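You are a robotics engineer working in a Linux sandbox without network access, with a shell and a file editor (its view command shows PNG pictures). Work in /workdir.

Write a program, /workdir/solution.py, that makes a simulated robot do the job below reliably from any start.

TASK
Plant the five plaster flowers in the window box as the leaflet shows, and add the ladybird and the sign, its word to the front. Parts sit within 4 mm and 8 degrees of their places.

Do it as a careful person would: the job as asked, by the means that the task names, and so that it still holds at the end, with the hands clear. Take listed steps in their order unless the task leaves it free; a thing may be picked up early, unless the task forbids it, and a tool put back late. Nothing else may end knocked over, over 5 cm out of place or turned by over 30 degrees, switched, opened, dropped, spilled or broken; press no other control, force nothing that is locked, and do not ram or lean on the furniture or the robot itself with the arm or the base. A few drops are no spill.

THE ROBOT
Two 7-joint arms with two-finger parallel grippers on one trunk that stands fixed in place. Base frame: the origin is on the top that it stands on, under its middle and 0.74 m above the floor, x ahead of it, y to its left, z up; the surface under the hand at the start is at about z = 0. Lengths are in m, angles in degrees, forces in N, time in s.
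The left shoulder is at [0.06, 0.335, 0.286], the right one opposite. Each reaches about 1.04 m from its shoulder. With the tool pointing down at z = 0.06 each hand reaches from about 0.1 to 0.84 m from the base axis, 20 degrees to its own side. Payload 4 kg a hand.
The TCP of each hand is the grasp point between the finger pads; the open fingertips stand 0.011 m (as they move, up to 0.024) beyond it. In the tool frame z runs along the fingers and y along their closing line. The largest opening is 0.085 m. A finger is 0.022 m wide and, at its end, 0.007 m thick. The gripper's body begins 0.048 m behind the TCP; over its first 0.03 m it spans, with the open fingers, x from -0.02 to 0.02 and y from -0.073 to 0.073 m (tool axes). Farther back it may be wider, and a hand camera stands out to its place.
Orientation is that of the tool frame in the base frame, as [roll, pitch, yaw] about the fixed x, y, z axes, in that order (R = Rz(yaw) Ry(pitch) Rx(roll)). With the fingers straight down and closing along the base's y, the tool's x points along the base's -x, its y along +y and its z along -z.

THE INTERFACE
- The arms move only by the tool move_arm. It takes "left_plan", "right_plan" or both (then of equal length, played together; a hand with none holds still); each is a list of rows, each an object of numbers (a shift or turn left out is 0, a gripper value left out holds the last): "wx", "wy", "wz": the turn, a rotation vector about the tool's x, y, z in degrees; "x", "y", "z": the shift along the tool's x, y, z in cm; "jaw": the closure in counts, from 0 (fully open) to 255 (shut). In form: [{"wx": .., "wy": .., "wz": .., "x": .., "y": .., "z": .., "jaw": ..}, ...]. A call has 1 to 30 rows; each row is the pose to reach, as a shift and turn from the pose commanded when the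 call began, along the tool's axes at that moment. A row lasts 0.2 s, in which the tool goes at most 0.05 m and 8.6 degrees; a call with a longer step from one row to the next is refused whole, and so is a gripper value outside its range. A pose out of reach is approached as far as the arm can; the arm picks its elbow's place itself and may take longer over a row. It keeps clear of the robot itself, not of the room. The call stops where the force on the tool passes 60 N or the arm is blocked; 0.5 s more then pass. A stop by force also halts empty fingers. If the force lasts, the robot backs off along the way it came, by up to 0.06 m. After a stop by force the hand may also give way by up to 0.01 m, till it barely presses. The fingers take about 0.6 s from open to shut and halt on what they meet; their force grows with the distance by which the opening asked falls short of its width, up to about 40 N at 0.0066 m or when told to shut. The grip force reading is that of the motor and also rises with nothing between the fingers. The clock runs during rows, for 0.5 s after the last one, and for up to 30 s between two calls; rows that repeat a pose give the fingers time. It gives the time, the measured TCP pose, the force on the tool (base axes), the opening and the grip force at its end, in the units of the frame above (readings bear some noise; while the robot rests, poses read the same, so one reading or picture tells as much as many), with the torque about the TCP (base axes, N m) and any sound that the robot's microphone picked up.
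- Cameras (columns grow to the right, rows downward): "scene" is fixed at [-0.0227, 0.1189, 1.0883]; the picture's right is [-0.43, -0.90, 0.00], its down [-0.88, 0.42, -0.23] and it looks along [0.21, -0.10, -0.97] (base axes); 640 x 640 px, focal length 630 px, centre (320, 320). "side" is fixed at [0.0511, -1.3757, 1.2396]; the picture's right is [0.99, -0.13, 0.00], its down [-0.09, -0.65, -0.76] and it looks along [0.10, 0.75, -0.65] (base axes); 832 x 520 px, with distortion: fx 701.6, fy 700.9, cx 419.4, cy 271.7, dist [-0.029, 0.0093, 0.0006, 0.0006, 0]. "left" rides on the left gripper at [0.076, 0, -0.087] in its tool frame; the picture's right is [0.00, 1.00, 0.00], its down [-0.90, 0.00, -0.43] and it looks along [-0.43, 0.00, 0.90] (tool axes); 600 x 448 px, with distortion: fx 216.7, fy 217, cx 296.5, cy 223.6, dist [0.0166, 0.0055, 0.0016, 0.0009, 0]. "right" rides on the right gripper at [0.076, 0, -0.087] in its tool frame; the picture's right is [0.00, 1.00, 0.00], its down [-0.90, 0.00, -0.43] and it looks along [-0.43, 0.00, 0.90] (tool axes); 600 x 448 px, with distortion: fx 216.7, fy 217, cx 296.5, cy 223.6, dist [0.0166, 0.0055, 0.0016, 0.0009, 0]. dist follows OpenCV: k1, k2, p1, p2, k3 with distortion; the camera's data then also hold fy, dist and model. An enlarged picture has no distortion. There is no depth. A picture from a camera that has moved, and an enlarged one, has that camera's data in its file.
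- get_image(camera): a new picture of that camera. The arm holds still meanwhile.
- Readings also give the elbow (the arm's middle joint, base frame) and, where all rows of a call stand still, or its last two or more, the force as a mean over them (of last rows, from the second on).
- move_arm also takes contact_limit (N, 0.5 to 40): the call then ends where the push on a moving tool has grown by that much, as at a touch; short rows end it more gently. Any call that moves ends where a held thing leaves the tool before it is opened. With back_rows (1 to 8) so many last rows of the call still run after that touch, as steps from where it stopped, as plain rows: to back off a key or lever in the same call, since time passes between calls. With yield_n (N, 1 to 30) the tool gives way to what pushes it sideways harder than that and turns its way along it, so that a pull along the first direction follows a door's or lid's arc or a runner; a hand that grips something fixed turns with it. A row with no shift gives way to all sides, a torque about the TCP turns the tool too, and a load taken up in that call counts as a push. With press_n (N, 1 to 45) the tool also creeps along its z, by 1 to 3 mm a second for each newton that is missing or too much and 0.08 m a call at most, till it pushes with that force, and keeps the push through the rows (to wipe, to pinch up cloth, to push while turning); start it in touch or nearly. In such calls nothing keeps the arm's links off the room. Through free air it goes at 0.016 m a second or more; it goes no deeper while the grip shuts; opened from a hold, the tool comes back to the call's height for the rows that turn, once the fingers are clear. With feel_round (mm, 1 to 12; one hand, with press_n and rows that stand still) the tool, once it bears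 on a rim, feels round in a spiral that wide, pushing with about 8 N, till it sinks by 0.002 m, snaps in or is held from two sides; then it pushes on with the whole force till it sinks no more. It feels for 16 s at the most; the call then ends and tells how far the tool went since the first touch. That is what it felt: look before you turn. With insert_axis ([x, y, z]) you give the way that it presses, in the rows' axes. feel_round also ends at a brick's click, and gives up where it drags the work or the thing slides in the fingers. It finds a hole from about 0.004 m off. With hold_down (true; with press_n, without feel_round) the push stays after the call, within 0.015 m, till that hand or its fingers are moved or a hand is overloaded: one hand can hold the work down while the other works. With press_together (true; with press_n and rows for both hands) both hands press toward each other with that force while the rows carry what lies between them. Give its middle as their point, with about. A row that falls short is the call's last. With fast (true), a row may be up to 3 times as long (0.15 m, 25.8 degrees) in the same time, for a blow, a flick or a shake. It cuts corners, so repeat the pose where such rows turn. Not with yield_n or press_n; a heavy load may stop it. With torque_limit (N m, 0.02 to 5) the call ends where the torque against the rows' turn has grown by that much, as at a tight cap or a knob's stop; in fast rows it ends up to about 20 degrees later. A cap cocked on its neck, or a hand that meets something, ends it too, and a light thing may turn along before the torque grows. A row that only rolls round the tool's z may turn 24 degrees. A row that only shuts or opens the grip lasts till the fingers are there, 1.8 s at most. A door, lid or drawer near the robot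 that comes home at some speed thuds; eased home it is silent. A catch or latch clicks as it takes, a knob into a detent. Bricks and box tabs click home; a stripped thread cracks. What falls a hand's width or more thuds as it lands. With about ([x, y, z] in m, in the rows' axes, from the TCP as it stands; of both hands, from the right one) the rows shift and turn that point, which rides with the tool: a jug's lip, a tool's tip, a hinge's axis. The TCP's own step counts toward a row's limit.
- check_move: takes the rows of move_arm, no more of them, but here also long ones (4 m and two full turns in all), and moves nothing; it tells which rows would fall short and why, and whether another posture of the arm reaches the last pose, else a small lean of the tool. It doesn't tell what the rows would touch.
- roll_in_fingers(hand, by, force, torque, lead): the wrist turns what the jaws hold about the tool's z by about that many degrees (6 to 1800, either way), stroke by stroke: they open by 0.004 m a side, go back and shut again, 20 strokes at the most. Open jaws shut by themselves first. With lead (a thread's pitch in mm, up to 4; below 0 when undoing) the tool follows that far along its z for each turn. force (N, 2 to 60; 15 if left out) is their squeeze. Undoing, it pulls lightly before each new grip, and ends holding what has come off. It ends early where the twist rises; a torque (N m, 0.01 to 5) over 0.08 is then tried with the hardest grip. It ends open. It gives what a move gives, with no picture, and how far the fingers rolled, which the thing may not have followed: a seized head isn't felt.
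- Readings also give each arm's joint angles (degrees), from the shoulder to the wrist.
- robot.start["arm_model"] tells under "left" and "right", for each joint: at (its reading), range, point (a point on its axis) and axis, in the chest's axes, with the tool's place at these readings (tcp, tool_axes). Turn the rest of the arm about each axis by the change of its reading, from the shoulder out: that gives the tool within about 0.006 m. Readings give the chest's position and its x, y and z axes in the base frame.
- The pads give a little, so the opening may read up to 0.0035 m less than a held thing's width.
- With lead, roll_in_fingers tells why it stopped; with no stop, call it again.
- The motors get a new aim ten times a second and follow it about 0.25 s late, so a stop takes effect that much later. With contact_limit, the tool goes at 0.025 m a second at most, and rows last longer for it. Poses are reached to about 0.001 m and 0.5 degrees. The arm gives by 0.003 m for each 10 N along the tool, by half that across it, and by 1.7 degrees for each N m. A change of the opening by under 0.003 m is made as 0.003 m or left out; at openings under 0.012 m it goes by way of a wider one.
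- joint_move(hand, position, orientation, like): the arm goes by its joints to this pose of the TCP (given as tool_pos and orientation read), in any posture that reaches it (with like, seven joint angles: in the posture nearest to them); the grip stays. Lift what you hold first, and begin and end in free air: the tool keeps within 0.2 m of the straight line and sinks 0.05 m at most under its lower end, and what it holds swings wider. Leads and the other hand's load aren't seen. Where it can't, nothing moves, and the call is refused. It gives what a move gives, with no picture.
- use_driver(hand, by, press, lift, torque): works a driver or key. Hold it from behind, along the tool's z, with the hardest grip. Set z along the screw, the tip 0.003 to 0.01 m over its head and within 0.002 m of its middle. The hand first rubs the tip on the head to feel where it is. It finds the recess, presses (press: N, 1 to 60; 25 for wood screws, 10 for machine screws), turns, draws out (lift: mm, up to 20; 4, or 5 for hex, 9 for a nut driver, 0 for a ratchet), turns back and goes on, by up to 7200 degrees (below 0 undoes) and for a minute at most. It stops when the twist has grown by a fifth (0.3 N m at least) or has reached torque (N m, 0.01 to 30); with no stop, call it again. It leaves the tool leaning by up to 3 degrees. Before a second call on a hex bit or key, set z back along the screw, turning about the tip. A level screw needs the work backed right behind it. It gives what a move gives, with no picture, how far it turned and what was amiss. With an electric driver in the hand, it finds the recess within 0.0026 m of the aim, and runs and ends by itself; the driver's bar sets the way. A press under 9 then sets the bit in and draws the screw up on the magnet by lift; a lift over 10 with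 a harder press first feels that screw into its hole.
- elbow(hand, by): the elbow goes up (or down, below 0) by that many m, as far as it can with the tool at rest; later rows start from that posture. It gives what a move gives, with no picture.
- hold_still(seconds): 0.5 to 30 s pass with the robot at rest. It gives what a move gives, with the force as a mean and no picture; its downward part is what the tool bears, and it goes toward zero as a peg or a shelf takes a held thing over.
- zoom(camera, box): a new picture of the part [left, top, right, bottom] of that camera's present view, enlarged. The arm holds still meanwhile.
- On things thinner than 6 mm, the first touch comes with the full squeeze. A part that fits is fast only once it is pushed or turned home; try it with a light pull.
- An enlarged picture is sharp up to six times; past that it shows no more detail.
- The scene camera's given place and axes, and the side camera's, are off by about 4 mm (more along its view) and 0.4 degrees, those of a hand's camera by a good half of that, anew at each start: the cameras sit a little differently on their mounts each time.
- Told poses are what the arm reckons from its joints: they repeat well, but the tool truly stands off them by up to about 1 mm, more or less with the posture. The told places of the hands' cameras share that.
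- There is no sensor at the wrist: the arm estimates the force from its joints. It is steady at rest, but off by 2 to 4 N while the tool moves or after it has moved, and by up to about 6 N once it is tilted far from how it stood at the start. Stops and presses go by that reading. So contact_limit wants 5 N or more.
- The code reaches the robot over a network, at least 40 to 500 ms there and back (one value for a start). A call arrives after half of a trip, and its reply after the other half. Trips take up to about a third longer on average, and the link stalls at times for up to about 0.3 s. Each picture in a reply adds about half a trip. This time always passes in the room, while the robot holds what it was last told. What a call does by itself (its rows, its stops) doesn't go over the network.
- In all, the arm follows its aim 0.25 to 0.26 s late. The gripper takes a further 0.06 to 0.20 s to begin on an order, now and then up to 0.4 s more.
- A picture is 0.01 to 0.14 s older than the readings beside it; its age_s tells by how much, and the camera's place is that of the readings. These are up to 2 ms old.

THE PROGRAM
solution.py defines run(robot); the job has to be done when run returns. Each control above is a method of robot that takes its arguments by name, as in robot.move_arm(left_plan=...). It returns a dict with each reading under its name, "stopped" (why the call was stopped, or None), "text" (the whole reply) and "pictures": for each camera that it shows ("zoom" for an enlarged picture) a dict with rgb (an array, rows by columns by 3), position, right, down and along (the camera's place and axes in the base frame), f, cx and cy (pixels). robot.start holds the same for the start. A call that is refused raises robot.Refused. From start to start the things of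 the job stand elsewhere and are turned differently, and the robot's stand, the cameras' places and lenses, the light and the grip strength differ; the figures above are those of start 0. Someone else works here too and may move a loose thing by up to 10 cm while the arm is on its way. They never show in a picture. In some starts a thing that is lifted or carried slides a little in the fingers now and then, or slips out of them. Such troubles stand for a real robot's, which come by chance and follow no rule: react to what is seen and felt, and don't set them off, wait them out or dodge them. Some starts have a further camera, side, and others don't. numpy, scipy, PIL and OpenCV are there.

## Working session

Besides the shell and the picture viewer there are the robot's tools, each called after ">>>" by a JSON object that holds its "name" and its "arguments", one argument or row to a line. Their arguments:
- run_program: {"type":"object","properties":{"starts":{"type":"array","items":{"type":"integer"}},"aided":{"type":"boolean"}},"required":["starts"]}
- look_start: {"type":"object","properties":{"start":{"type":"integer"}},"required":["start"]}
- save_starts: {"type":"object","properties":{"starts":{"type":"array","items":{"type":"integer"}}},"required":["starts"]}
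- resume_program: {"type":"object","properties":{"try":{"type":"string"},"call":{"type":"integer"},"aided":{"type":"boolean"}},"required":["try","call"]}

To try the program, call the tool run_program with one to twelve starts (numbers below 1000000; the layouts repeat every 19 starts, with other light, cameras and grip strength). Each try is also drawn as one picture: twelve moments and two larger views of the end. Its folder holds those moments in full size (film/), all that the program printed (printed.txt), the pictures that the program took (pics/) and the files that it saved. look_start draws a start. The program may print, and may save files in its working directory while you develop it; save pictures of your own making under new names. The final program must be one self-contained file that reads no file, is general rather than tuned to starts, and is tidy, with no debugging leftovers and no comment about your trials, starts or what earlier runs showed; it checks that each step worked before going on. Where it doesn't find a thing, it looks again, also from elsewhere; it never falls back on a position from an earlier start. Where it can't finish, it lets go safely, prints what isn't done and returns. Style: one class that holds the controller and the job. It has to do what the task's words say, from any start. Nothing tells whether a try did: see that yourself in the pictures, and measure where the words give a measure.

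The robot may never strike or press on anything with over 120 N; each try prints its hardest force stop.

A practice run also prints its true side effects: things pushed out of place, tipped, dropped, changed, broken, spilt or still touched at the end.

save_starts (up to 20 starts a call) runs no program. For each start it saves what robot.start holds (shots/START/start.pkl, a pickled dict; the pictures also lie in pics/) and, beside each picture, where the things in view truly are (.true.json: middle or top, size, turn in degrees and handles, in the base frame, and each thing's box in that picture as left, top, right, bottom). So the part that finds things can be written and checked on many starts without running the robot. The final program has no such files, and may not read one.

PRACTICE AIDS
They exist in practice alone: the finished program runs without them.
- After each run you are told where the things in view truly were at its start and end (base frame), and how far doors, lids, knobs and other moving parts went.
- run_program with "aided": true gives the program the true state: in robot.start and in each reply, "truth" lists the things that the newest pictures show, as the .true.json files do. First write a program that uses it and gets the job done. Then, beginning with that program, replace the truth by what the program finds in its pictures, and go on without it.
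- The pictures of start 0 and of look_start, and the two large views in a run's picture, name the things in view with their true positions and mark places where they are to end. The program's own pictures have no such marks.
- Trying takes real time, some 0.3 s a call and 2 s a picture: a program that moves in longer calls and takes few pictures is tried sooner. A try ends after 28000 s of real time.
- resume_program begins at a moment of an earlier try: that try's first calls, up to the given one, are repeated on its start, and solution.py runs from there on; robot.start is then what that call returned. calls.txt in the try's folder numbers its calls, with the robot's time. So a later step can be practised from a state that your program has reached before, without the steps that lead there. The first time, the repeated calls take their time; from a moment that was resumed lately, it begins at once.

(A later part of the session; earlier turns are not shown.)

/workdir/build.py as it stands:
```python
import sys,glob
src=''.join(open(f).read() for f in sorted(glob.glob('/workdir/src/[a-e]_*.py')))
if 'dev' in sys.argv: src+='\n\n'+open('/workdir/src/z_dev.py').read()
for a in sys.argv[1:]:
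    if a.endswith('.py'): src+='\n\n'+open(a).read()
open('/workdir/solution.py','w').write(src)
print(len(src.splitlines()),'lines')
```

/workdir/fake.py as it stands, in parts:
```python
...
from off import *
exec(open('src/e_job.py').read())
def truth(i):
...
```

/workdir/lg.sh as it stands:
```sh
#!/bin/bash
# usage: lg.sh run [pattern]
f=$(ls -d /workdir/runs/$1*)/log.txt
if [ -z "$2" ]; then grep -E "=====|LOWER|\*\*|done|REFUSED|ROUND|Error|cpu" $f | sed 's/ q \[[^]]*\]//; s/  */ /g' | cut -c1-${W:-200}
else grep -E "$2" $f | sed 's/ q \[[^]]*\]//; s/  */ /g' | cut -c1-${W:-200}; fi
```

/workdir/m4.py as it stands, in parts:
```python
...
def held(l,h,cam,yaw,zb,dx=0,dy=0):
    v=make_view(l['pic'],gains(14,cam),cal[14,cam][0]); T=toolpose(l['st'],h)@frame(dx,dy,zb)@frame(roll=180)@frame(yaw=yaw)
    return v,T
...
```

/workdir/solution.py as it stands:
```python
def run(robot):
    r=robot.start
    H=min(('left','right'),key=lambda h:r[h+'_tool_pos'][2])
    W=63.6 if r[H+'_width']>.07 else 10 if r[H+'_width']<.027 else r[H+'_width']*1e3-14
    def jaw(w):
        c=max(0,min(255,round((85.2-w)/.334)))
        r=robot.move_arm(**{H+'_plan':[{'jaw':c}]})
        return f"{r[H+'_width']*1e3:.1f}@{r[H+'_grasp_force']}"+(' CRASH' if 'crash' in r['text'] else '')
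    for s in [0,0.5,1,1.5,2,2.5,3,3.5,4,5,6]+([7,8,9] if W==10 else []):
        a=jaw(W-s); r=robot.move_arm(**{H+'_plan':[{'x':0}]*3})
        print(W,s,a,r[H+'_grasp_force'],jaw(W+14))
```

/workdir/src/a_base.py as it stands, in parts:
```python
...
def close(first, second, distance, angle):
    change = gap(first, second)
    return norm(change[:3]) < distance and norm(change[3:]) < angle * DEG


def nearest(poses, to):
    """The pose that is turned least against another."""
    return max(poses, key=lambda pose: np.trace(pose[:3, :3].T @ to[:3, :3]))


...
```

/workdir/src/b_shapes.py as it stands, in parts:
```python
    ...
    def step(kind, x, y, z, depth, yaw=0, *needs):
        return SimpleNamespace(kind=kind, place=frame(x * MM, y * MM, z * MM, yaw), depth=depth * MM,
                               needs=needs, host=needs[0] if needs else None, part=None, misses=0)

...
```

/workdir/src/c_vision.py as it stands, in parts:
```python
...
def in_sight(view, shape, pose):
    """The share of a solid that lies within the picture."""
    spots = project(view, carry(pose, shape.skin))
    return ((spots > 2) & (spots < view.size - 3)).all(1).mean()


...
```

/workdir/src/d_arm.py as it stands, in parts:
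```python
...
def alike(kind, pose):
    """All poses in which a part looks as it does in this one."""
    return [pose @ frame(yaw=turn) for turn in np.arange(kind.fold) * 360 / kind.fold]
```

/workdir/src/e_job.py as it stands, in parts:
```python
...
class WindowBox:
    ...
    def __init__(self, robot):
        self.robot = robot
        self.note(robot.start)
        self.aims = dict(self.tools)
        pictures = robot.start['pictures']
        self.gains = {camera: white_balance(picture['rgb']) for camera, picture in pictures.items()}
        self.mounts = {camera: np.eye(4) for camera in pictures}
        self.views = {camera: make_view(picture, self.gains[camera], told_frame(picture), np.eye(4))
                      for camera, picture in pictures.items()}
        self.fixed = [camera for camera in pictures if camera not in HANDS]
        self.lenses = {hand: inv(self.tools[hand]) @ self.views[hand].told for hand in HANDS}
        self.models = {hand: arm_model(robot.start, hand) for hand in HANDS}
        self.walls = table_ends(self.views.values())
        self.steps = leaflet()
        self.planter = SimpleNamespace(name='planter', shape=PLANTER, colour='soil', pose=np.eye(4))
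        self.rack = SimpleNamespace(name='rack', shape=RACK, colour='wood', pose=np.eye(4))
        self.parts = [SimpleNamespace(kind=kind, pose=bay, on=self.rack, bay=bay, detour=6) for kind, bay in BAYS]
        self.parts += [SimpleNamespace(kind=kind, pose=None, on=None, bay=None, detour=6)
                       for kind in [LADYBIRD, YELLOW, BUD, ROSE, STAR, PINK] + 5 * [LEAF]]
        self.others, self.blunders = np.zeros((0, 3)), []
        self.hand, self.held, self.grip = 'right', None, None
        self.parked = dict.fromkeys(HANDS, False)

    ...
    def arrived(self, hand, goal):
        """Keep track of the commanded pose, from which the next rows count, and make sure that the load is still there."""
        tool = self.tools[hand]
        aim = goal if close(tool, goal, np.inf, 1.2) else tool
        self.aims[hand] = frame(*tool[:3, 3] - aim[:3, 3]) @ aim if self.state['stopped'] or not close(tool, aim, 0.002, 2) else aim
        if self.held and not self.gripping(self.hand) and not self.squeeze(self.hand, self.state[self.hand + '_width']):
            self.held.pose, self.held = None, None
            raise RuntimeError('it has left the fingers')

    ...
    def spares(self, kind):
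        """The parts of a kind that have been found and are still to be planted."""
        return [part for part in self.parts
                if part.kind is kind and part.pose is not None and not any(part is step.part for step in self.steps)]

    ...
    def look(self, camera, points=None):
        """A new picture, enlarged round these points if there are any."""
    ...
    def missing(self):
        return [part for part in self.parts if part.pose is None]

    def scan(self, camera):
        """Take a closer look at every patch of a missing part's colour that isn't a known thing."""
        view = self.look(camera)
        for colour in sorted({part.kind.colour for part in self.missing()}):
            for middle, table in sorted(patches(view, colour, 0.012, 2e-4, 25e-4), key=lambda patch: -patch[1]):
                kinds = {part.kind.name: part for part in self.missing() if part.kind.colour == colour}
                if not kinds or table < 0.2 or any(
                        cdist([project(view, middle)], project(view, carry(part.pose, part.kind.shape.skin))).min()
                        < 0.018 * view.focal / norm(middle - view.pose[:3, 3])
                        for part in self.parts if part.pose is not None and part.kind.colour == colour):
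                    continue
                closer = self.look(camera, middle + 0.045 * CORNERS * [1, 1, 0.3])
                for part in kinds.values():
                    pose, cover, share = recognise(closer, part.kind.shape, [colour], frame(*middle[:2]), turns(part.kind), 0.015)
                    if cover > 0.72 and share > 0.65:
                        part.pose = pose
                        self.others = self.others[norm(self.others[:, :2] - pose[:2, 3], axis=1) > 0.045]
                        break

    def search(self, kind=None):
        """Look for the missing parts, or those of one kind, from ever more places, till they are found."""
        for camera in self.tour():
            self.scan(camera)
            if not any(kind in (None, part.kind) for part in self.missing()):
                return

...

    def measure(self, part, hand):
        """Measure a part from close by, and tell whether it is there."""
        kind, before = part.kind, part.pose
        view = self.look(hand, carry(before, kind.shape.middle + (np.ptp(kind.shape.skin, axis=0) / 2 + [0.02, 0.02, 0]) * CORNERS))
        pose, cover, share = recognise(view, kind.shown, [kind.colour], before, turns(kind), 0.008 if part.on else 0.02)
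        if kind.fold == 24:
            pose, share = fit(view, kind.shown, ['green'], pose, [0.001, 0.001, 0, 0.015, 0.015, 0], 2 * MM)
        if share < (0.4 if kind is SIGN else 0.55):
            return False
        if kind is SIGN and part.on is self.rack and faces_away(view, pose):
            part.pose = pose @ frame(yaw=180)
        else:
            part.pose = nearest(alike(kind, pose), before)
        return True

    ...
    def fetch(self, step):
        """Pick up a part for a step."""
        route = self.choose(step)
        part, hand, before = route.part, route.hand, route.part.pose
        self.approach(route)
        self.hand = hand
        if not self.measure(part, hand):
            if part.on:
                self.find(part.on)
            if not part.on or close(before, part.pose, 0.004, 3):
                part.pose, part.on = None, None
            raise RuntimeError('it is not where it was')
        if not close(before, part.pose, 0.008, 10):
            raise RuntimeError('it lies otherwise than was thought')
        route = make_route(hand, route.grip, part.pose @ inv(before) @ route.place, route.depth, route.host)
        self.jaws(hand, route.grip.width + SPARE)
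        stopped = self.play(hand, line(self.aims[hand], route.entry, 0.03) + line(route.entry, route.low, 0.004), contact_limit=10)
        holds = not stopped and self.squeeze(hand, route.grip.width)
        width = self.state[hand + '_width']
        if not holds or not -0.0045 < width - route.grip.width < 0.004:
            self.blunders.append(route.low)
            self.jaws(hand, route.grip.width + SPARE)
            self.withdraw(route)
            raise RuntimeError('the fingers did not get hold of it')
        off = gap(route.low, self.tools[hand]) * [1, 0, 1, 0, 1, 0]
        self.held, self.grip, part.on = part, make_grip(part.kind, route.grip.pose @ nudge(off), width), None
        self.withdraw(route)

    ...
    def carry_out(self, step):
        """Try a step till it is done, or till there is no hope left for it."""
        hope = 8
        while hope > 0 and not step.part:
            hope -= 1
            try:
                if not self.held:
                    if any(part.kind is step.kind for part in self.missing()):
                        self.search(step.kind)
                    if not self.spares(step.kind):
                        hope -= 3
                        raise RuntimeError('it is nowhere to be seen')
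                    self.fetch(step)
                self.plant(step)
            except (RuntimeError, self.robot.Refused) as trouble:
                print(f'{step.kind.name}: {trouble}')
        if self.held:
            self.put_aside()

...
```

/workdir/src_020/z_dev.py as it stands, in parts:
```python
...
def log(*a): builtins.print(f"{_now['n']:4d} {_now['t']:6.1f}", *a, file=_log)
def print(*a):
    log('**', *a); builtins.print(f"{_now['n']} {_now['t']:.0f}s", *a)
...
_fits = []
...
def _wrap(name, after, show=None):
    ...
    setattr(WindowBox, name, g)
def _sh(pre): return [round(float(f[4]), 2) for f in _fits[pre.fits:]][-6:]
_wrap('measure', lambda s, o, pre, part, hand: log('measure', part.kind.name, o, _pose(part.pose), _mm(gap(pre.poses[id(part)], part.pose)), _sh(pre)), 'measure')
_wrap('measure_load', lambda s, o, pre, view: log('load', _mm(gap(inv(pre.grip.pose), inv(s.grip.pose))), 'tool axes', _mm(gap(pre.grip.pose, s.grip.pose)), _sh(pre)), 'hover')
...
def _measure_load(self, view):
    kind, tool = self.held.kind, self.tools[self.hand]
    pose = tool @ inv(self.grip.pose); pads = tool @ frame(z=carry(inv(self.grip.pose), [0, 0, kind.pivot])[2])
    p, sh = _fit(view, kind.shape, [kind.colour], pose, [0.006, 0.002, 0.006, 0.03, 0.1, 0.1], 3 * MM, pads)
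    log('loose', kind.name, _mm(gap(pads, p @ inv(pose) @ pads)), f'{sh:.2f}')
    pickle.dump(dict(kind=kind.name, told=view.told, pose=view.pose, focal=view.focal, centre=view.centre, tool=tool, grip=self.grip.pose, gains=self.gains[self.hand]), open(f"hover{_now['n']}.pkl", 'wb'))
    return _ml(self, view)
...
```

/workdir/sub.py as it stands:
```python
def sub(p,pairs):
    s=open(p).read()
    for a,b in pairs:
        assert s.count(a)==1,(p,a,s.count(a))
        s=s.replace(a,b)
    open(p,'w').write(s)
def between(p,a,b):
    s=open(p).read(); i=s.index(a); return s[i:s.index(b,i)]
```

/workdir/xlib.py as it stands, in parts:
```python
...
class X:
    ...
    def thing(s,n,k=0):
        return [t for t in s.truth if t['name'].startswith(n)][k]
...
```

```bash
cd /workdir && python - <<'E'
from sub import *
p='src/e_job.py'
sub(p,[
('''        view = self.look(camera)
        for colour in sorted(''','''        view = self.look(camera)
        for part in self.missing():
            if part.last and in_sight(view, part.kind.shown, part.last[0].pose @ part.last[1]) > 0.95:
                part.on, part.pose = part.last[0], part.last[0].pose @ part.last[1]
                if not self.measure(part, camera):
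                    self.lose(part)
        for colour in sorted('''),
('''"""Take a closer look at every patch of a missing part's colour that isn't a known thing."""''',
 '''"""Take a closer look at the seat where a missing part was last, and at every patch of its colour that isn't a known thing."""'''),
('''    def scan(self, camera):''','''    def lose(self, part):
        """Count a part as missing."""
        part.last = part.on and (part.on, inv(part.on.pose) @ part.pose)
        part.pose = part.on = None

    def scan(self, camera):'''),
('''            self.held.pose, self.held = None, None
''','''            self.lose(self.held)
            self.held = None
'''),
('''                part.pose, part.on = None, None
            raise RuntimeError('it is not where it was')''','''                self.lose(part)
            raise RuntimeError('it is not where it was')'''),
('''            part.pose, part.on = None, None
            raise RuntimeError('it did not stay in its place')
        if not close(goal, part.pose, 0.003, 5):
            raise RuntimeError('it does not sit right')
        step.part = part
''','''            self.lose(part)
            raise RuntimeError('it did not stay in its place')
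        if not self.seated(step):
            raise RuntimeError('it does not sit right')

    def seated(self, step):
        """Tick off a step if a part has been seen in its place."""
        goal = self.goal(step)
        for part in self.spares(step.kind):
            if close(goal, nearest(alike(step.kind, part.pose), goal), 0.003, 9 if step.kind.fold == 24 else 5):
                step.part = part
        return step.part is not None
'''),
('''                    if not self.spares(step.kind):
''','''                    if self.seated(step):
                        break
                    if not self.spares(step.kind):
'''),
("bay=bay, detour=6)","bay=bay, last=None, detour=6)"),
("bay=None, detour=6)","bay=None, last=None, detour=6)"),
('''    def measure(self, part, hand):
        """Measure a part from close by, and tell whether it is there."""
        kind, before = part.kind, part.pose
        view = self.look(hand, ''','''    def measure(self, part, camera):
        """Measure a part in an enlarged picture, and tell whether it is there."""
        kind, before = part.kind, part.pose
        view = self.look(camera, '''),
])
sub('src/z_dev.py',[('''_wrap('measure', lambda s, o, pre, part, hand:''','''_lt = lettering
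def lettering(view, pose):
    o = _lt(view, pose); log('letters', f'{o[0]:.3f}', o[1]); return o
_wrap('measure', lambda s, o, pre, part, hand:'''),
(between('src/z_dev.py',"    pose = tool @ inv(self.grip.pose); pads","    pickle.dump(dict(kind"),"    log('loose', kind.name)\n"),
("def _sh(pre): return [round(float(f[4]), 2) for f in _fits[pre.fits:]][-6:]","def _sh(pre): return [round(float(f[4]), 2) for f in _fits[pre.fits:]][-8:]"),
])
E
python fake.py 4 | tail -3; grep -h " measure .* True" runs/020*/log.txt | python -c "
import sys,re,collections,numpy as np
D=collections.defaultdict(list)
for l in sys.stdin:
    k=re.search(r'measure (.*) True',l)[1]; s=eval(l[l.rindex('['):]); z=float(re.search(r'True \[\S+ \S+ (\S+)',l)[1]); D[k,z>10 and k!='sign' or z>27].append(s[-1] if 'stem' in k else max(s))
for k,v in sorted(D.items()): print(k,len(v),np.percentile(v,[0,10,50]))
"
```

```text
  blue star      [r c0.1 t0.0 l0 w38] [r c0.1 t0.0 l0 w38]
  red rose       [r c0.7 t0.0 l15 w39] [r c0.1 t0.0 l15 w39]
  cpu 11 sim 496 []
('blue star', False) 12 [1. 1. 1.]
('blue star', True) 12 [1. 1. 1.]
('ladybird', False) 12 [0.98 0.98 0.98]
('ladybird', True) 12 [0.98 0.98 0.98]
('leaf pair', False) 63 [0.97 1.   1.  ]
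('leaf pair', True) 59 [0.79 0.82 0.87]
('long stem', False) 12 [0.82  0.832 0.855]
('long stem', True) 12 [0.92  0.941 0.955]
('medium stem', False) 24 [0.78 0.79 0.8 ]
('medium stem', True) 24 [0.86 0.88 0.92]
('pink daisy', False) 10 [1. 1. 1.]
('pink daisy', True) 9 [1. 1. 1.]
('purple bud', False) 12 [0.95  0.961 0.995]
('purple bud', True) 12 [0.96  0.961 1.   ]
('red rose', False) 13 [1. 1. 1.]
('red rose', True) 12 [0.95 1.   1.  ]
('short stem', False) 24 [0.71 0.72 0.77]
('short stem', True) 21 [0.78 0.86 0.92]
('sign', False) 13 [0.52 0.53 0.77]
('sign', True) 11 [0.71 0.72 0.85]
('yellow daisy', False) 13 [0.93 1.   1.  ]
('yellow daisy', True) 12 [1. 1. 1.]
```

```bash
cd /workdir && python - <<'E'
from sub import *
sub('src/z_dev.py',[('''_wrap('measure', lambda s, o, pre, part, hand: log(''','''_wrap('measure', lambda s, o, pre, part, hand: (part.kind is SIGN and o and part.on is s.planter and lettering(_fits[-1][0], part.pose)) and 0 or log(''')])
E
python build.py dev
```

```text
1457 lines
```

>>> {"name": "run_program", "arguments": {
  "starts": [19,20,21,22,23,25,26,29,30,31,32,33]
}}

```text
start 19: the program ran to its end; ended at 771 s after 400 calls; force stops 0; side effects: none; picture: runs/024_start19/film.png
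truly, at the start (base frame, m): plaster planter middle [0.319, -0.056, 0.023], turned -85.0 degrees; short stem middle [0.373, 0.19, 0.052], turned -87.0 degrees; leaf pair middle [0.351, 0.306, 0.007], turned -163.0 degrees; yellow daisy head middle [0.477, -0.196, 0.011], turned -93.0 degrees; medium stem middle [0.469, 0.16, 0.065], turned -87.0 degrees; leaf pair middle [0.204, 0.143, 0.007], turned 6.0 degrees; purple bud head middle [0.543, -0.322, 0.012], turned 13.0 degrees; long stem middle [0.466, 0.229, 0.078], turned -87.0 degrees; leaf pair middle [0.088, 0.124, 0.007], turned -165.0 degrees; red rose head middle [0.143, -0.409, 0.012], turned -28.0 degrees; medium stem middle [0.416, 0.227, 0.065], turned -87.0 degrees; leaf pair middle [0.433, -0.261, 0.007], turned 177.0 degrees; blue star flower head middle [0.137, -0.161, 0.011], turned 169.0 degrees; short stem middle [0.419, 0.157, 0.052], turned -87.0 degrees; leaf pair middle [0.263, -0.3, 0.007], turned -90.0 degrees; pink daisy head middle [0.442, -0.317, 0.011], turned 15.0 degrees
truly, at the end (base frame, m): plaster planter middle [0.319, -0.056, 0.023], turned -85.0 degrees; short stem middle [0.353, -0.173, 0.06], turned -129.0 degrees; leaf pair middle [0.353, -0.174, 0.075], turned 130.0 degrees; yellow daisy head middle [0.329, 0.065, 0.104], turned -25.0 degrees; medium stem middle [0.336, 0.006, 0.073], turned -55.0 degrees; leaf pair middle [0.335, 0.006, 0.075], turned -50.0 degrees; purple bud head middle [0.335, 0.008, 0.131], turned -85.0 degrees; long stem middle [0.341, -0.054, 0.086], turned -100.0 degrees; leaf pair middle [0.347, -0.114, 0.075], turned 131.0 degrees; red rose head middle [0.166, -0.002, 0.012], turned 92.0 degrees; medium stem middle [0.347, -0.114,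 0.073], turned -99.0 degrees; leaf pair middle [0.329, 0.065, 0.075], turned 130.0 degrees; blue star flower head middle [0.346, -0.115, 0.13], turned 131.0 degrees; leaf pair middle [0.341, -0.054, 0.075], turned 129.0 degrees; pink daisy head middle [0.353, -0.173, 0.104], turned 35.0 degrees; little sign middle [0.277, -0.001, 0.051], turned -84.0 degrees
367 711s red rose: its place is not where it was
370 715s red rose: its place is not where it was
373 719s red rose: its place is not where it was
376 723s red rose: its place is not where it was
379 727s red rose: its place is not where it was
382 731s red rose: its place is not where it was
385 735s red rose: its place is not where it was
388 739s red rose: its place is not where it was
400 771s Not in place: red rose

start 20: the program ran to its end; ended at 925 s after 434 calls; force stops 0; side effects: none; picture: runs/024_start20/film.png
truly, at the start (base frame, m): plaster planter middle [0.304, -0.02, 0.023], turned -89.0 degrees; short stem middle [0.273, 0.264, 0.052], turned -68.0 degrees; leaf pair middle [0.085, -0.03, 0.007], turned 112.0 degrees; yellow daisy head middle [0.173, -0.073, 0.011], turned -116.0 degrees; medium stem middle [0.374, 0.267, 0.065], turned -68.0 degrees; leaf pair middle [0.011, -0.094, 0.007], turned 46.0 degrees; purple bud head middle [0.192, -0.219, 0.012], turned -124.0 degrees; long stem middle [0.348, 0.332, 0.078], turned -68.0 degrees; leaf pair middle [0.422, 0.102, 0.007], turned 150.0 degrees; red rose head middle [0.171, -0.408, 0.012], turned 110.0 degrees; medium stem middle [0.302, 0.313, 0.065], turned -68.0 degrees; leaf pair middle [0.41, -0.16, 0.007], turned 91.0 degrees; blue star flower head middle [0.237, -0.312, 0.011], turned -164.0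 degrees; short stem middle [0.328, 0.248, 0.052], turned -68.0 degrees; leaf pair middle [0.078, 0.118, 0.007], turned -27.0 degrees; pink daisy head middle [0.282, -0.233, 0.011], turned -168.0 degrees
truly, at the end (base frame, m): plaster planter middle [0.304, -0.02, 0.023], turned -89.0 degrees; short stem middle [0.328, -0.139, 0.06], turned -166.0 degrees; leaf pair middle [0.328, -0.14, 0.075], turned 126.0 degrees; yellow daisy head middle [0.323, 0.1, 0.104], turned -28.0 degrees; medium stem middle [0.325, 0.041, 0.073], turned -119.0 degrees; leaf pair middle [0.323, 0.101, 0.075], turned 126.0 degrees; purple bud head middle [0.324, 0.043, 0.131], turned -89.0 degrees; long stem middle [0.326, -0.019, 0.086], turned -164.0 degrees; leaf pair middle [0.326, -0.019, 0.075], turned 132.0 degrees; red rose head middle [0.171, -0.408, 0.012], turned 110.0 degrees; medium stem middle [0.327, -0.079, 0.073], turned -89.0 degrees; leaf pair middle [0.328, -0.079, 0.075], turned 126.0 degrees; blue star flower head middle [0.329, -0.081, 0.13], turned -161.0 degrees; leaf pair middle [0.325, 0.041, 0.075], turned -49.0 degrees; pink daisy head middle [0.328, -0.139, 0.104], turned -149.0 degrees; little sign middle [0.267, 0.038, 0.051], turned -89.0 degrees
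201 433s leaf pair: it does not sit right
208 452s leaf pair: the fingers did not get hold of it
221 475s leaf pair: its place is not where it was
224 480s leaf pair: its place is not where it was
227 484s leaf pair: its place is not where it was
230 489s leaf pair: its place is not where it was
233 494s leaf pair: its place is not where it was
236 499s leaf pair: its place is not where it was
291 617s leaf pair: the fingers did not get hold of it
295 625s leaf pair: it lies otherwise than was thought
326 690s leaf pair: the fingers did not get hold of it
330 705s leaf pair: it lies otherwise than was thought
344 742s leaf pair: it has to come in otherwise than was thought
434 924s Not in place: leaf pair, red rose

start 21: the program ran to its end; ended at 740 s after 381 calls; force stops 0; side effects: none; picture: runs/024_start21/film.png
truly, at the start (base frame, m): plaster planter middle [0.345, 0.093, 0.023], turned -89.0 degrees; short stem middle [0.321, 0.364, 0.052], turned -91.0 degrees; leaf pair middle [0.458, 0.187, 0.007], turned -132.0 degrees; yellow daisy head middle [0.366, -0.14, 0.011], turned -135.0 degrees; medium stem middle [0.416, 0.327, 0.065], turned -91.0 degrees; leaf pair middle [0.199, 0.172, 0.007], turned -88.0 degrees; purple bud head middle [0.574, -0.25, 0.012], turned -142.0 degrees; long stem middle [0.417, 0.397, 0.078], turned -91.0 degrees; leaf pair middle [0.075, 0.208, 0.007], turned -60.0 degrees; red rose head middle [0.094, -0.036, 0.012], turned 79.0 degrees; medium stem middle [0.367, 0.398, 0.065], turned -91.0 degrees; leaf pair middle [0.463, -0.087, 0.007], turned -99.0 degrees; blue star flower head middle [0.459, -0.193, 0.011], turned -142.0 degrees; short stem middle [0.366, 0.328, 0.052], turned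 -91.0 degrees; leaf pair middle [0.217, -0.036, 0.007], turned -63.0 degrees; pink daisy head middle [0.248, 0.157, 0.011], turned -81.0 degrees
truly, at the end (base frame, m): plaster planter middle [0.345, 0.093, 0.023], turned -89.0 degrees; short stem middle [0.368, -0.027, 0.06], turned -150.0 degrees; leaf pair middle [0.366, 0.153, 0.075], turned -55.0 degrees; yellow daisy head middle [0.365, 0.213, 0.104], turned -29.0 degrees; medium stem middle [0.366, 0.153, 0.073], turned -149.0 degrees; leaf pair middle [0.369, -0.027, 0.075], turned -55.0 degrees; purple bud head middle [0.365, 0.155, 0.131], turned -90.0 degrees; long stem middle [0.367, 0.093, 0.086], turned -179.0 degrees; leaf pair middle [0.365, 0.213, 0.075], turned -55.0 degrees; red rose head middle [0.369, 0.094, 0.157], turned -90.0 degrees; medium stem middle [0.367, 0.033, 0.073], turned -107.0 degrees; leaf pair middle [0.367, 0.033, 0.075], turned 126.0 degrees; blue star flower head middle [0.368, 0.031, 0.13], turned -162.0 degrees; short stem middle [0.365, 0.213, 0.06], turned -121.0 degrees; leaf pair middle [0.367, 0.093, 0.075], turned -54.0 degrees; pink daisy head middle [0.369, -0.027, 0.104], turned -150.0 degrees
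229 444s leaf pair: it has to come in otherwise than was thought
381 740s The window box is planted.

start 22: the program ran to its end; ended at 745 s after 374 calls; force stops 0; side effects: none; picture: runs/024_start22/film.png
truly, at the start (base frame, m): plaster planter middle [0.356, -0.084, 0.023], turned -91.0 degrees; short stem middle [0.22, 0.225, 0.052], turned -112.0 degrees; leaf pair middle [0.465, -0.18, 0.007], turned 45.0 degrees; yellow daisy head middle [0.241, -0.237, 0.011], turned 173.0 degrees; medium stem middle [0.296, 0.158, 0.065], turned -112.0 degrees; leaf pair middle [0.474, -0.081, 0.007], turned -98.0 degrees; purple bud head middle [0.512, -0.363, 0.012], turned -32.0 degrees; long stem middle [0.322, 0.223, 0.078], turned -112.0 degrees; leaf pair middle [0.162, -0.095, 0.007], turned -88.0 degrees; red rose head middle [0.153, -0.276, 0.012], turned 155.0 degrees; medium stem middle [0.275, 0.241, 0.065], turned -112.0 degrees; leaf pair middle [0.229, 0.024, 0.007], turned 168.0 degrees; blue star flower head middle [0.243, -0.307, 0.011], turned 105.0 degrees; short stem middle [0.249, 0.176, 0.052], turned -112.0 degrees; leaf pair middle [0.38, -0.452, 0.007], turned -165.0 degrees; pink daisy head middle [0.146, -0.169, 0.011], turned 123.0 degrees
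truly, at the end (base frame, m): plaster planter middle [0.356, -0.084, 0.023], turned -91.0 degrees; short stem middle [0.376, -0.205, 0.06], turned 151.0 degrees; leaf pair middle [0.377, -0.144, 0.075], turned 125.0 degrees; yellow daisy head middle [0.38, 0.036, 0.104], turned -151.0 degrees; medium stem middle [0.379, -0.024, 0.073], turned -120.0 degrees; leaf pair middle [0.376, -0.205, 0.075], turned -56.0 degrees; purple bud head middle [0.377, -0.022, 0.131], turned -91.0 degrees; long stem middle [0.378, -0.084, 0.086], turned -133.0 degrees; leaf pair middle [0.378, -0.084, 0.075], turned -56.0 degrees; red rose head middle [0.38, -0.084, 0.157], turned -89.0 degrees; medium stem middle [0.377, -0.144, 0.073], turned 149.0 degrees; leaf pair middle [0.378, -0.024, 0.075], turned 124.0 degrees; blue star flower head middle [0.376, -0.143, 0.13], turned 54.0 degrees; short stem middle [0.38, 0.036, 0.06], turned -62.0 degrees; leaf pair middle [0.38, 0.036, 0.075], turned -56.0 degrees; pink daisy head middle [0.376, -0.205, 0.104], turned 149.0 degrees
374 745s The window box is planted.

start 23: the program ran to its end; ended at 839 s after 374 calls; force stops 0; side effects: none; picture: runs/024_start23/film.png
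truly, at the start (base frame, m): plaster planter middle [0.375, 0.032, 0.023], turned -95.0 degrees; short stem middle [0.353, 0.336, 0.052], turned -76.0 degrees; leaf pair middle [0.071, 0.203, 0.007], turned 119.0 degrees; yellow daisy head middle [0.23, -0.214, 0.011], turned -69.0 degrees; medium stem middle [0.454, 0.326, 0.065], turned -76.0 degrees; leaf pair middle [0.478, 0.134, 0.007], turned 104.0 degrees; purple bud head middle [0.449, -0.351, 0.012], turned 143.0 degrees; long stem middle [0.436, 0.394, 0.078], turned -76.0 degrees; leaf pair middle [0.215, 0.298, 0.007], turned -174.0 degrees; red rose head middle [0.402, -0.17, 0.012], turned 124.0 degrees; medium stem middle [0.388, 0.382, 0.065], turned -76.0 degrees; leaf pair middle [0.178, -0.315, 0.007], turned 146.0 degrees; blue star flower head middle [0.52, -0.24, 0.011], turned -76.0 degrees; short stem middle [0.405, 0.314, 0.052], turned -76.0 degrees; leaf pair middle [0.439, -0.258, 0.007], turned -43.0 degrees; pink daisy head middle [0.148, 0.009, 0.011], turned -54.0 degrees
truly, at the end (base frame, m): plaster planter middle [0.376, 0.032, 0.023], turned -95.0 degrees; short stem middle [0.388, -0.09, 0.06], turned -169.0 degrees; leaf pair middle [0.402, 0.09, 0.075], turned -59.0 degrees; yellow daisy head middle [0.407, 0.15, 0.104], turned -35.0 degrees; medium stem middle [0.402, 0.09, 0.073], turned -123.0 degrees; leaf pair middle [0.388, -0.089, 0.075], turned -59.0 degrees; purple bud head middle [0.401, 0.092, 0.131], turned -94.0 degrees; long stem middle [0.397, 0.03, 0.086], turned -110.0 degrees; leaf pair middle [0.406, 0.15, 0.075], turned -60.0 degrees; red rose head middle [0.399, 0.03, 0.157], turned -94.0 degrees; medium stem middle [0.393, -0.029, 0.073],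 turned -108.0 degrees; leaf pair middle [0.393, -0.029, 0.075], turned 121.0 degrees; blue star flower head middle [0.395, -0.029, 0.13], turned -95.0 degrees; short stem middle [0.407, 0.15, 0.06], turned -110.0 degrees; leaf pair middle [0.397, 0.03, 0.075], turned -59.0 degrees; pink daisy head middle [0.388, -0.089, 0.104], turned 25.0 degrees
374 839s The window box is planted.

start 25: the program ran to its end; ended at 695 s after 378 calls; force stops 0; side effects: none; picture: runs/024_start25/film.png
truly, at the start (base frame, m): plaster planter middle [0.365, 0.036, 0.023], turned -91.0 degrees; short stem middle [0.32, 0.322, 0.052], turned -79.0 degrees; leaf pair middle [0.48, 0.028, 0.007], turned 19.0 degrees; yellow daisy head middle [0.155, 0.036, 0.011], turned -17.0 degrees; medium stem middle [0.42, 0.305, 0.065], turned -79.0 degrees; leaf pair middle [0.474, 0.133, 0.007], turned 165.0 degrees; purple bud head middle [0.408, -0.195, 0.012], turned 173.0 degrees; long stem middle [0.407, 0.374, 0.078], turned -79.0 degrees; leaf pair middle [0.234, -0.259, 0.007], turned 31.0 degrees; red rose head middle [0.22, -0.178, 0.012], turned 139.0 degrees; medium stem middle [0.358, 0.365, 0.065], turned -79.0 degrees; leaf pair middle [0.165, -0.077, 0.007], turned -128.0 degrees; blue star flower head middle [0.471, -0.316, 0.011], turned 57.0 degrees; short stem middle [0.371, 0.296, 0.052], turned -79.0 degrees; leaf pair middle [0.164, 0.153, 0.007], turned -32.0 degrees; pink daisy head middle [0.586, -0.282, 0.011], turned -94.0 degrees
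truly, at the end (base frame, m): plaster planter middle [0.365, 0.036, 0.023], turned -91.0 degrees; short stem middle [0.386, -0.084, 0.06], turned -90.0 degrees; leaf pair middle [0.389, 0.156, 0.075], turned -56.0 degrees; yellow daisy head middle [0.389, 0.156, 0.104], turned 29.0 degrees; medium stem middle [0.388, 0.096, 0.073], turned -135.0 degrees; leaf pair middle [0.386, -0.084, 0.075], turned 124.0 degrees; purple bud head middle [0.388, 0.098, 0.131], turned -91.0 degrees; long stem middle [0.387, 0.036, 0.086], turned -167.0 degrees; leaf pair middle [0.388, 0.096, 0.075], turned 125.0 degrees; red rose head middle [0.39, 0.037, 0.157], turned -90.0 degrees; medium stem middle [0.387, -0.024, 0.073], turned -122.0 degrees; leaf pair middle [0.388, 0.037, 0.075], turned -55.0 degrees; blue star flower head middle [0.385, -0.025, 0.13], turned 125.0 degrees; short stem middle [0.389, 0.156, 0.06], turned -108.0 degrees; leaf pair middle [0.387, -0.023, 0.075], turned -56.0 degrees; pink daisy head middle [0.386, -0.084, 0.104], turned -31.0 degrees
314 583s purple bud: it is not where it was
378 695s The window box is planted.

start 26: the program ran to its end; ended at 720 s after 378 calls; force stops 0; side effects: none; picture: runs/024_start26/film.png
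truly, at the start (base frame, m): plaster planter middle [0.312, 0.049, 0.023], turned 87.0 degrees; short stem middle [0.312, 0.307, 0.052], turned -90.0 degrees; leaf pair middle [0.202, 0.043, 0.007], turned 151.0 degrees; yellow daisy head middle [0.07, -0.206, 0.011], turned -61.0 degrees; medium stem middle [0.407, 0.273, 0.065], turned -90.0 degrees; leaf pair middle [0.122, 0.212, 0.007], turned 15.0 degrees; purple bud head middle [0.484, -0.126, 0.012], turned 57.0 degrees; long stem middle [0.407, 0.343, 0.078], turned -90.0 degrees; leaf pair middle [0.4, -0.235, 0.007], turned 145.0 degrees; red rose head middle [0.204, -0.269, 0.012], turned -99.0 degrees; medium stem middle [0.357, 0.342, 0.065], turned -90.0 degrees; leaf pair middle [0.47, -0.001, 0.007], turned 9.0 degrees; blue star flower head middle [0.477, -0.282, 0.011], turned 135.0 degrees; short stem middle [0.357, 0.272, 0.052], turned -90.0 degrees; leaf pair middle [0.474, -0.225, 0.007], turned 174.0 degrees; pink daisy head middle [0.326, -0.194, 0.011], turned -48.0 degrees
truly, at the end (base frame, m): plaster planter middle [0.312, 0.049, 0.023], turned 87.0 degrees; short stem middle [0.296, 0.17, 0.06], turned 11.0 degrees; leaf pair middle [0.293, 0.11, 0.075], turned -58.0 degrees; yellow daisy head middle [0.285, -0.07, 0.104], turned 28.0 degrees; medium stem middle [0.287, -0.01, 0.073], turned -122.0 degrees; leaf pair middle [0.285, -0.07, 0.075], turned -58.0 degrees; purple bud head middle [0.288, -0.012, 0.131], turned 87.0 degrees; long stem middle [0.29, 0.05, 0.086], turned 176.0 degrees; leaf pair middle [0.289, 0.05, 0.075], turned 122.0 degrees; red rose head middle [0.288, 0.049, 0.157], turned 87.0 degrees; medium stem middle [0.293, 0.11, 0.073], turned -106.0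 degrees; leaf pair middle [0.287, -0.01, 0.075], turned 122.0 degrees; blue star flower head middle [0.292, 0.108, 0.13], turned 159.0 degrees; short stem middle [0.285, -0.07, 0.06], turned -106.0 degrees; leaf pair middle [0.295, 0.17, 0.075], turned 122.0 degrees; pink daisy head middle [0.296, 0.169, 0.104], turned -33.0 degrees
242 469s leaf pair: it has to come in otherwise than was thought
378 720s The window box is planted.

start 29: the program ran to its end; ended at 724 s after 381 calls; force stops 0; side effects: none; picture: runs/024_start29/film.png
truly, at the start (base frame, m): plaster planter middle [0.336, 0.082, 0.023], turned -83.0 degrees; short stem middle [0.363, 0.38, 0.052], turned -73.0 degrees; leaf pair middle [0.21, 0.025, 0.007], turned -92.0 degrees; yellow daisy head middle [0.183, -0.297, 0.011], turned -135.0 degrees; medium stem middle [0.464, 0.374, 0.065], turned -73.0 degrees; leaf pair middle [0.205, 0.313, 0.007], turned -112.0 degrees; purple bud head middle [0.452, -0.153, 0.012], turned 38.0 degrees; long stem middle [0.443, 0.441, 0.078], turned -73.0 degrees; leaf pair middle [0.139, 0.1, 0.007], turned 113.0 degrees; red rose head middle [0.382, -0.237, 0.012], turned 168.0 degrees; medium stem middle [0.395, 0.427, 0.065], turned -73.0 degrees; leaf pair middle [0.47, -0.015, 0.007], turned 39.0 degrees; blue star flower head middle [0.268, -0.287, 0.011], turned 5.0 degrees; short stem middle [0.416, 0.36, 0.052], turned -73.0 degrees; leaf pair middle [0.118, -0.073, 0.007], turned -25.0 degrees; pink daisy head middle [0.089, -0.165, 0.011], turned -14.0 degrees
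truly, at the end (base frame, m): plaster planter middle [0.336, 0.082, 0.023], turned -83.0 degrees; short stem middle [0.372, -0.035, 0.06], turned -97.0 degrees; leaf pair middle [0.357, 0.085, 0.075], turned -48.0 degrees; yellow daisy head middle [0.344, 0.203, 0.104], turned -83.0 degrees; medium stem middle [0.351, 0.144, 0.073], turned -136.0 degrees; leaf pair middle [0.373, -0.035, 0.075], turned 132.0 degrees; purple bud head middle [0.35, 0.145, 0.131], turned -84.0 degrees; long stem middle [0.358, 0.084, 0.086], turned -83.0 degrees; leaf pair middle [0.351, 0.144, 0.075], turned 132.0 degrees; red rose head middle [0.36, 0.086, 0.157], turned -82.0 degrees; medium stem middle [0.365, 0.025, 0.073], turned -83.0 degrees; leaf pair middle [0.343, 0.203, 0.075], turned 132.0 degrees; blue star flower head middle [0.363, 0.026, 0.13], turned 61.0 degrees; short stem middle [0.343, 0.203, 0.06], turned -127.0 degrees; leaf pair middle [0.365, 0.025, 0.075], turned -48.0 degrees; pink daisy head middle [0.373, -0.035, 0.104], turned 97.0 degrees
381 724s The window box is planted.

start 30: the program ran to its end; ended at 736 s after 380 calls; force stops 0; side effects: none; picture: runs/024_start30/film.png
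truly, at the start (base frame, m): plaster planter middle [0.33, 0.049, 0.023], turned -84.0 degrees; short stem middle [0.279, 0.321, 0.052], turned -97.0 degrees; leaf pair middle [0.092, 0.02, 0.007], turned -122.0 degrees; yellow daisy head middle [0.342, -0.262, 0.011], turned 170.0 degrees; medium stem middle [0.369, 0.274, 0.065], turned -97.0 degrees; leaf pair middle [0.487, 0.082, 0.007], turned 30.0 degrees; purple bud head middle [0.403, -0.171, 0.012], turned 88.0 degrees; long stem middle [0.378, 0.344, 0.078], turned -97.0 degrees; leaf pair middle [0.102, 0.127, 0.007], turned 103.0 degrees; red rose head middle [0.222, -0.187, 0.012], turned 163.0 degrees; medium stem middle [0.328, 0.35, 0.065], turned -97.0 degrees; leaf pair middle [0.063, -0.122, 0.007], turned 73.0 degrees; blue star flower head middle [0.255, -0.276, 0.011], turned -91.0 degrees; short stem middle [0.319, 0.28, 0.052], turned -97.0 degrees; leaf pair middle [0.553, -0.222, 0.007], turned -24.0 degrees; pink daisy head middle [0.169, 0.058, 0.011], turned 41.0 degrees
truly, at the end (base frame, m): plaster planter middle [0.33, 0.049, 0.023], turned -84.0 degrees; short stem middle [0.365, -0.068, 0.06], turned 161.0 degrees; leaf pair middle [0.366, -0.068, 0.075], turned 132.0 degrees; yellow daisy head middle [0.338, 0.17, 0.104], turned -83.0 degrees; medium stem middle [0.345, 0.11, 0.073], turned -129.0 degrees; leaf pair middle [0.344, 0.11, 0.075], turned 131.0 degrees; purple bud head middle [0.344, 0.112, 0.131], turned -83.0 degrees; long stem middle [0.351, 0.051, 0.086], turned 172.0 degrees; leaf pair middle [0.358, -0.008, 0.075], turned 132.0 degrees; red rose head middle [0.353, 0.052, 0.157], turned -83.0 degrees; medium stem middle [0.358, -0.008, 0.073], turned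 -174.0 degrees; leaf pair middle [0.352, 0.051, 0.075], turned 131.0 degrees; blue star flower head middle [0.36, -0.008, 0.13], turned -84.0 degrees; short stem middle [0.338, 0.17, 0.06], turned -143.0 degrees; leaf pair middle [0.338, 0.17, 0.075], turned 132.0 degrees; pink daisy head middle [0.365, -0.068, 0.104], turned 37.0 degrees
267 530s leaf pair: it has to come in otherwise than was thought
380 736s The window box is planted.

start 31: the program ran to its end; ended at 764 s after 383 calls; force stops 0; side effects: none; picture: runs/024_start31/film.png
truly, at the start (base frame, m): plaster planter middle [0.331, 0.018, 0.023], turned -90.0 degrees; short stem middle [0.313, 0.296, 0.052], turned -87.0 degrees; leaf pair middle [0.098, -0.049, 0.007], turned 64.0 degrees; yellow daisy head middle [0.137, -0.237, 0.011], turned -179.0 degrees; medium stem middle [0.41, 0.266, 0.065], turned -87.0 degrees; leaf pair middle [0.209, -0.162, 0.007], turned -155.0 degrees; purple bud head middle [0.353, -0.212, 0.012], turned 171.0 degrees; long stem middle [0.405, 0.336, 0.078], turned -87.0 degrees; leaf pair middle [0.146, 0.024, 0.007], turned -90.0 degrees; red rose head middle [0.606, -0.192, 0.012], turned 70.0 degrees; medium stem middle [0.355, 0.333, 0.065], turned -87.0 degrees; leaf pair middle [0.164, 0.157, 0.007], turned 11.0 degrees; blue star flower head middle [0.219, -0.321, 0.011], turned 24.0 degrees; short stem middle [0.36, 0.263, 0.052], turned -87.0 degrees; leaf pair middle [0.478, -0.317, 0.007], turned 115.0 degrees; pink daisy head middle [0.556, -0.324, 0.011], turned 172.0 degrees
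truly, at the end (base frame, m): plaster planter middle [0.331, 0.018, 0.023], turned -90.0 degrees; short stem middle [0.353, -0.102, 0.06], turned -146.0 degrees; leaf pair middle [0.353, -0.103, 0.075], turned -56.0 degrees; yellow daisy head middle [0.353, 0.138, 0.104], turned -150.0 degrees; medium stem middle [0.353, 0.078, 0.073], turned -105.0 degrees; leaf pair middle [0.352, 0.017, 0.075], turned -55.0 degrees; purple bud head middle [0.352, 0.08, 0.131], turned -90.0 degrees; long stem middle [0.352, 0.018, 0.086], turned -178.0 degrees; leaf pair middle [0.353, 0.138, 0.075], turned -54.0 degrees; red rose head middle [0.355, 0.018, 0.157], turned -89.0 degrees; medium stem middle [0.353, -0.042, 0.073], turned -91.0 degrees; leaf pair middle [0.354, -0.042, 0.075], turned -54.0 degrees; blue star flower head middle [0.353, -0.04, 0.13], turned -18.0 degrees; short stem middle [0.353, 0.138, 0.06], turned -91.0 degrees; leaf pair middle [0.353, 0.078, 0.075], turned 125.0 degrees; pink daisy head middle [0.354, -0.102, 0.104], turned -150.0 degrees
383 764s The window box is planted.

start 32: the program ran to its end; ended at 758 s after 393 calls; force stops 0; side effects: none; picture: runs/024_start32/film.png
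truly, at the start (base frame, m): plaster planter middle [0.343, 0.041, 0.023], turned -88.0 degrees; short stem middle [0.278, 0.325, 0.052], turned -89.0 degrees; leaf pair middle [0.459, 0.119, 0.007], turned -133.0 degrees; medium stem middle [0.374, 0.292, 0.065], turned -89.0 degrees; leaf pair middle [0.228, 0.198, 0.007], turned 132.0 degrees; purple bud head middle [0.406, -0.273, 0.012], turned -14.0 degrees; long stem middle [0.373, 0.362, 0.078], turned -89.0 degrees; leaf pair middle [0.487, 0.024, 0.007], turned 57.0 degrees; red rose head middle [0.129, -0.029, 0.012], turned 9.0 degrees; medium stem middle [0.323, 0.361, 0.065], turned -89.0 degrees; leaf pair middle [0.148, 0.083, 0.007], turned -173.0 degrees; blue star flower head middle [0.479, -0.069, 0.011], turned -137.0 degrees; short stem middle [0.324, 0.291, 0.052], turned -89.0 degrees; leaf pair middle [0.234, -0.204, 0.007], turned 100.0 degrees; pink daisy head middle [0.397, -0.338, 0.011], turned 94.0 degrees; little sign middle [0.228, 0.324, 0.045], turned -89.0 degrees
truly, at the end (base frame, m): plaster planter middle [0.343, 0.041, 0.023], turned -88.0 degrees; short stem middle [0.369, -0.078, 0.06], turned 169.0 degrees; leaf pair middle [0.364, 0.101, 0.075], turned 127.0 degrees; yellow daisy head middle [0.362, 0.161, 0.104], turned 152.0 degrees; medium stem middle [0.364, 0.101, 0.073], turned -134.0 degrees; leaf pair middle [0.362, 0.162, 0.075], turned 126.0 degrees; purple bud head middle [0.362, 0.103, 0.131], turned -89.0 degrees; long stem middle [0.365, 0.042, 0.086], turned 179.0 degrees; leaf pair middle [0.369, -0.078, 0.075], turned 126.0 degrees; red rose head middle [0.367, 0.043, 0.157], turned -85.0 degrees; medium stem middle [0.367, -0.019, 0.073],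 turned 166.0 degrees; leaf pair middle [0.367, -0.018, 0.075], turned 127.0 degrees; blue star flower head middle [0.368, -0.02, 0.13], turned -160.0 degrees; short stem middle [0.362, 0.161, 0.06], turned -119.0 degrees; leaf pair middle [0.365, 0.042, 0.075], turned 124.0 degrees; pink daisy head middle [0.369, -0.078, 0.104], turned 91.0 degrees
343 663s blue star: the fingers did not get hold of it
347 674s blue star: it is not where it was
393 758s The window box is planted.

start 33: the program ran to its end; ended at 634 s after 302 calls; force stops 0; side effects: wb leaves0 is still touched; picture: runs/024_start33/film.png
truly, at the start (base frame, m): plaster planter middle [0.294, 0.152, 0.023], turned -87.0 degrees; short stem middle [0.289, 0.505, 0.052], turned -116.0 degrees; leaf pair middle [0.051, 0.459, 0.007], turned 165.0 degrees; yellow daisy head middle [0.066, 0.136, 0.011], turned -48.0 degrees; medium stem middle [0.359, 0.431, 0.065], turned -116.0 degrees; leaf pair middle [0.076, -0.068, 0.007], turned 132.0 degrees; purple bud head middle [0.422, 0.081, 0.012], turned -83.0 degrees; long stem middle [0.39, 0.494, 0.078], turned -116.0 degrees; leaf pair middle [0.174, 0.299, 0.007], turned -63.0 degrees; red rose head middle [0.429, 0.014, 0.012], turned 44.0 degrees; medium stem middle [0.345, 0.516, 0.065], turned -116.0 degrees; leaf pair middle [0.404, 0.228, 0.007], turned -65.0 degrees; blue star flower head middle [0.123, 0.015, 0.011], turned -146.0 degrees; short stem middle [0.314, 0.453, 0.052], turned -116.0 degrees; leaf pair middle [0.421, -0.077, 0.007], turned 150.0 degrees; pink daisy head middle [0.042, 0.226, 0.011], turned 140.0 degrees
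truly, at the end (base frame, m): plaster planter middle [0.294, 0.152, 0.023], turned -87.0 degrees; short stem middle [0.309, 0.273, 0.06], turned 154.0 degrees; leaf pair middle [0.067, 0.5, 0.224], turned 116.0 degrees; yellow daisy head middle [0.066, 0.136, 0.011], turned -48.0 degrees; medium stem middle [0.312, 0.213, 0.073], turned 162.0 degrees; leaf pair middle [0.319, 0.093, 0.075], turned 128.0 degrees; purple bud head middle [0.422, 0.081, 0.012], turned -83.0 degrees; long stem middle [0.316, 0.153, 0.086], turned -133.0 degrees; leaf pair middle [0.31, 0.273, 0.075], turned -52.0 degrees; red rose head middle [0.429, 0.014, 0.012], turned 44.0 degrees; medium stem middle [0.319, 0.093, 0.073], turned 138.0 degrees; leaf pair middle [0.313, 0.214, 0.075], turned 128.0 degrees; blue star flower head middle [0.123, 0.015, 0.011], turned -146.0 degrees; short stem middle [0.322, 0.033, 0.06], turned -147.0 degrees; leaf pair middle [0.315, 0.153, 0.075], turned 128.0 degrees; pink daisy head middle [0.042, 0.226, 0.011], turned 140.0 degrees
294 621s leaf pair: the left arm was stopped (stopped (left hand): the arm was blocked; the commanded pose is now the measured one)
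295 623s leaf pair: the left arm was stopped (stopped (left hand): the arm was blocked (hand on something outside); the commanded pose is now the measured one)
296 624s leaf pair: the left arm was stopped (stopped (left hand): the arm was blocked (hand on something outside); the commanded pose is now the measured one)
297 626s leaf pair: the left arm was stopped (stopped (left hand): the arm was blocked (hand on something outside); the commanded pose is now the measured one)
298 628s leaf pair: the left arm was stopped (stopped (left hand): the arm was blocked (hand on something outside); the commanded pose is now the measured one)
299 629s leaf pair: the left arm was stopped (stopped (left hand): the arm was blocked; the commanded pose is now the measured one)
300 631s leaf pair: the left arm was stopped (stopped (left hand): the arm was blocked (hand on something outside); the commanded pose is now the measured one)
301 632s leaf pair: the left arm was stopped (stopped (left hand): the arm was blocked; the commanded pose is now the measured one)
302 634s Stopped: the left arm was stopped (stopped (left hand): the arm was blocked (hand on something outside); the commanded pose is now the measured one)
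302 634s Not in place: leaf pair, yellow daisy, pink daisy, purple bud, blue star, red rose
```

```bash
cd /workdir; W=230 ./lg.sh 024_start19 "." | awk '$1>=355 && $1<=371'; ls runs/024_start19/ov | tail -22 | head -8
```

```text
 355 691.6 jm r [ 173.6 -427.8 223.3] [-179.8, 30.0, -28.8] F [2.0, 1.1, -1.3] w 55.8 0.0
 356 693.9 mv r [ 173.5 -426.8 89.9] [-179.8, 30.1, -28.8] F [0.7, 0.5, -0.8] w 55.8 0.1
 357 693.9 measure red rose True [142.5 -411.5 0.0 y-29.0 lean0.0] (1.9 1.0 0.0 | 0.0 0.0 -0.2) [0.96, 0.76, 0.68, 0.96]
 358 695.8 jaw r [ 173.6 -426.8 89.9] [-179.8, 30.0, -28.8] F [0.6, 0.4, -0.7] w 52.3 0.1
 359 699.6 feel r [ 149.2 -412.9 27.6] [-179.8, 30.1, -28.8] F [-0.5, -0.6, -0.1] w 52.3 0.0
 360 700.7 jaw r [ 149.3 -413. 27.6] [-179.8, 30.1, -28.8] F [-0.5, -0.6, 0.1] w 38.6 18.3
 361 701.7 mv r [ 149.1 -412.7 37.6] [-179.8, 30.0, -28.8] F [1.0, 0.8, -2.5] w 38.6 18.6
 362 703.2 mv r [ 175.6 -427.7 89.9] [-179.8, 30.1, -28.8] F [-0.5, 0.2, -1.4] w 38.6 18.5
 362 703.2 plan 0.09 ('right', '[344.0 -60.9 172.5 y-84.9 lean30.1]', 'w 39 tight 0.00')
 363 705.1 mv r [ 175.4 -427.4 223.4] [-179.8, 30.1, -28.8] F [0.1, 1.5, -1.6] w 38.6 18.8
 364 710.0 jm r [347. -90.9 240.1] [-179.7, 30.1, -84.6] F [-1.5, -0.7, 0.0] w 38.6 18.4
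 365 711.1 mv r [347.1 -91.1 240. ] [-179.7, 30.1, -84.6] F [-1.4, -0.6, -0.1] w 38.6 18.4
 366 711.1 loose red rose
 366 711.1 load (1.9 0.5 1.5 | -0.3 0.4 -0.5) tool axes (-1.0 0.6 2.3 | 0.0 0.4 -0.6) [0.71, 0.72, 0.81, 0.71, 0.71]
 366 711.1 place None planter [319.4 -56.0 0.0 y-84.9 lean0.0] rel None [0.39]
 367 711.1 spot planter True [319.3 -55.6 0.0 y-84.9 lean0.0]
 367 711.1 ** red rose: its place is not where it was
 367 711.1 plan 0.00 ('right', '[343.2 -58.6 171.0 y-84.2 lean29.7]', 'w 39 tight 0.00')
 368 715.1 mv r [345.7 -87.7 239.1] [-179.7, 29.6, -84.1] F [0.1, 0.3, -1.1] w 38.6 18.8
 369 715.1 loose red rose
 369 715.1 load (-0.1 0.0 0.0 | -0.1 0.3 -0.1) tool axes (-0.1 0.0 0.0 | 0.0 0.3 -0.1) [0.83, 0.82, 0.82, 0.76, 0.72]
 369 715.1 place None planter [319.3 -55.6 0.0 y-84.9 lean0.0] rel None [0.37]
 370 715.1 spot planter True [318.9 -55.4 0.0 y-84.8 lean0.0]
 370 715.1 ** red rose: its place is not where it was
 370 715.1 plan 0.00 ('right', '[342.8 -58.3 171.1 y-84.1 lean29.4]', 'w 39 tight 0.00')
 371 719.0 mv r [345.7 -87.8 239.1] [-179.7, 29.6, -84.1] F [0.3, 0.3, -1.1] w 38.6 18.0
0291_measure.jpg
0296_measure.jpg
0305_hover.jpg
0309_stands.jpg
0313_measure.jpg
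0317_measure.jpg
0326_hover.jpg
0329_stands.jpg
```

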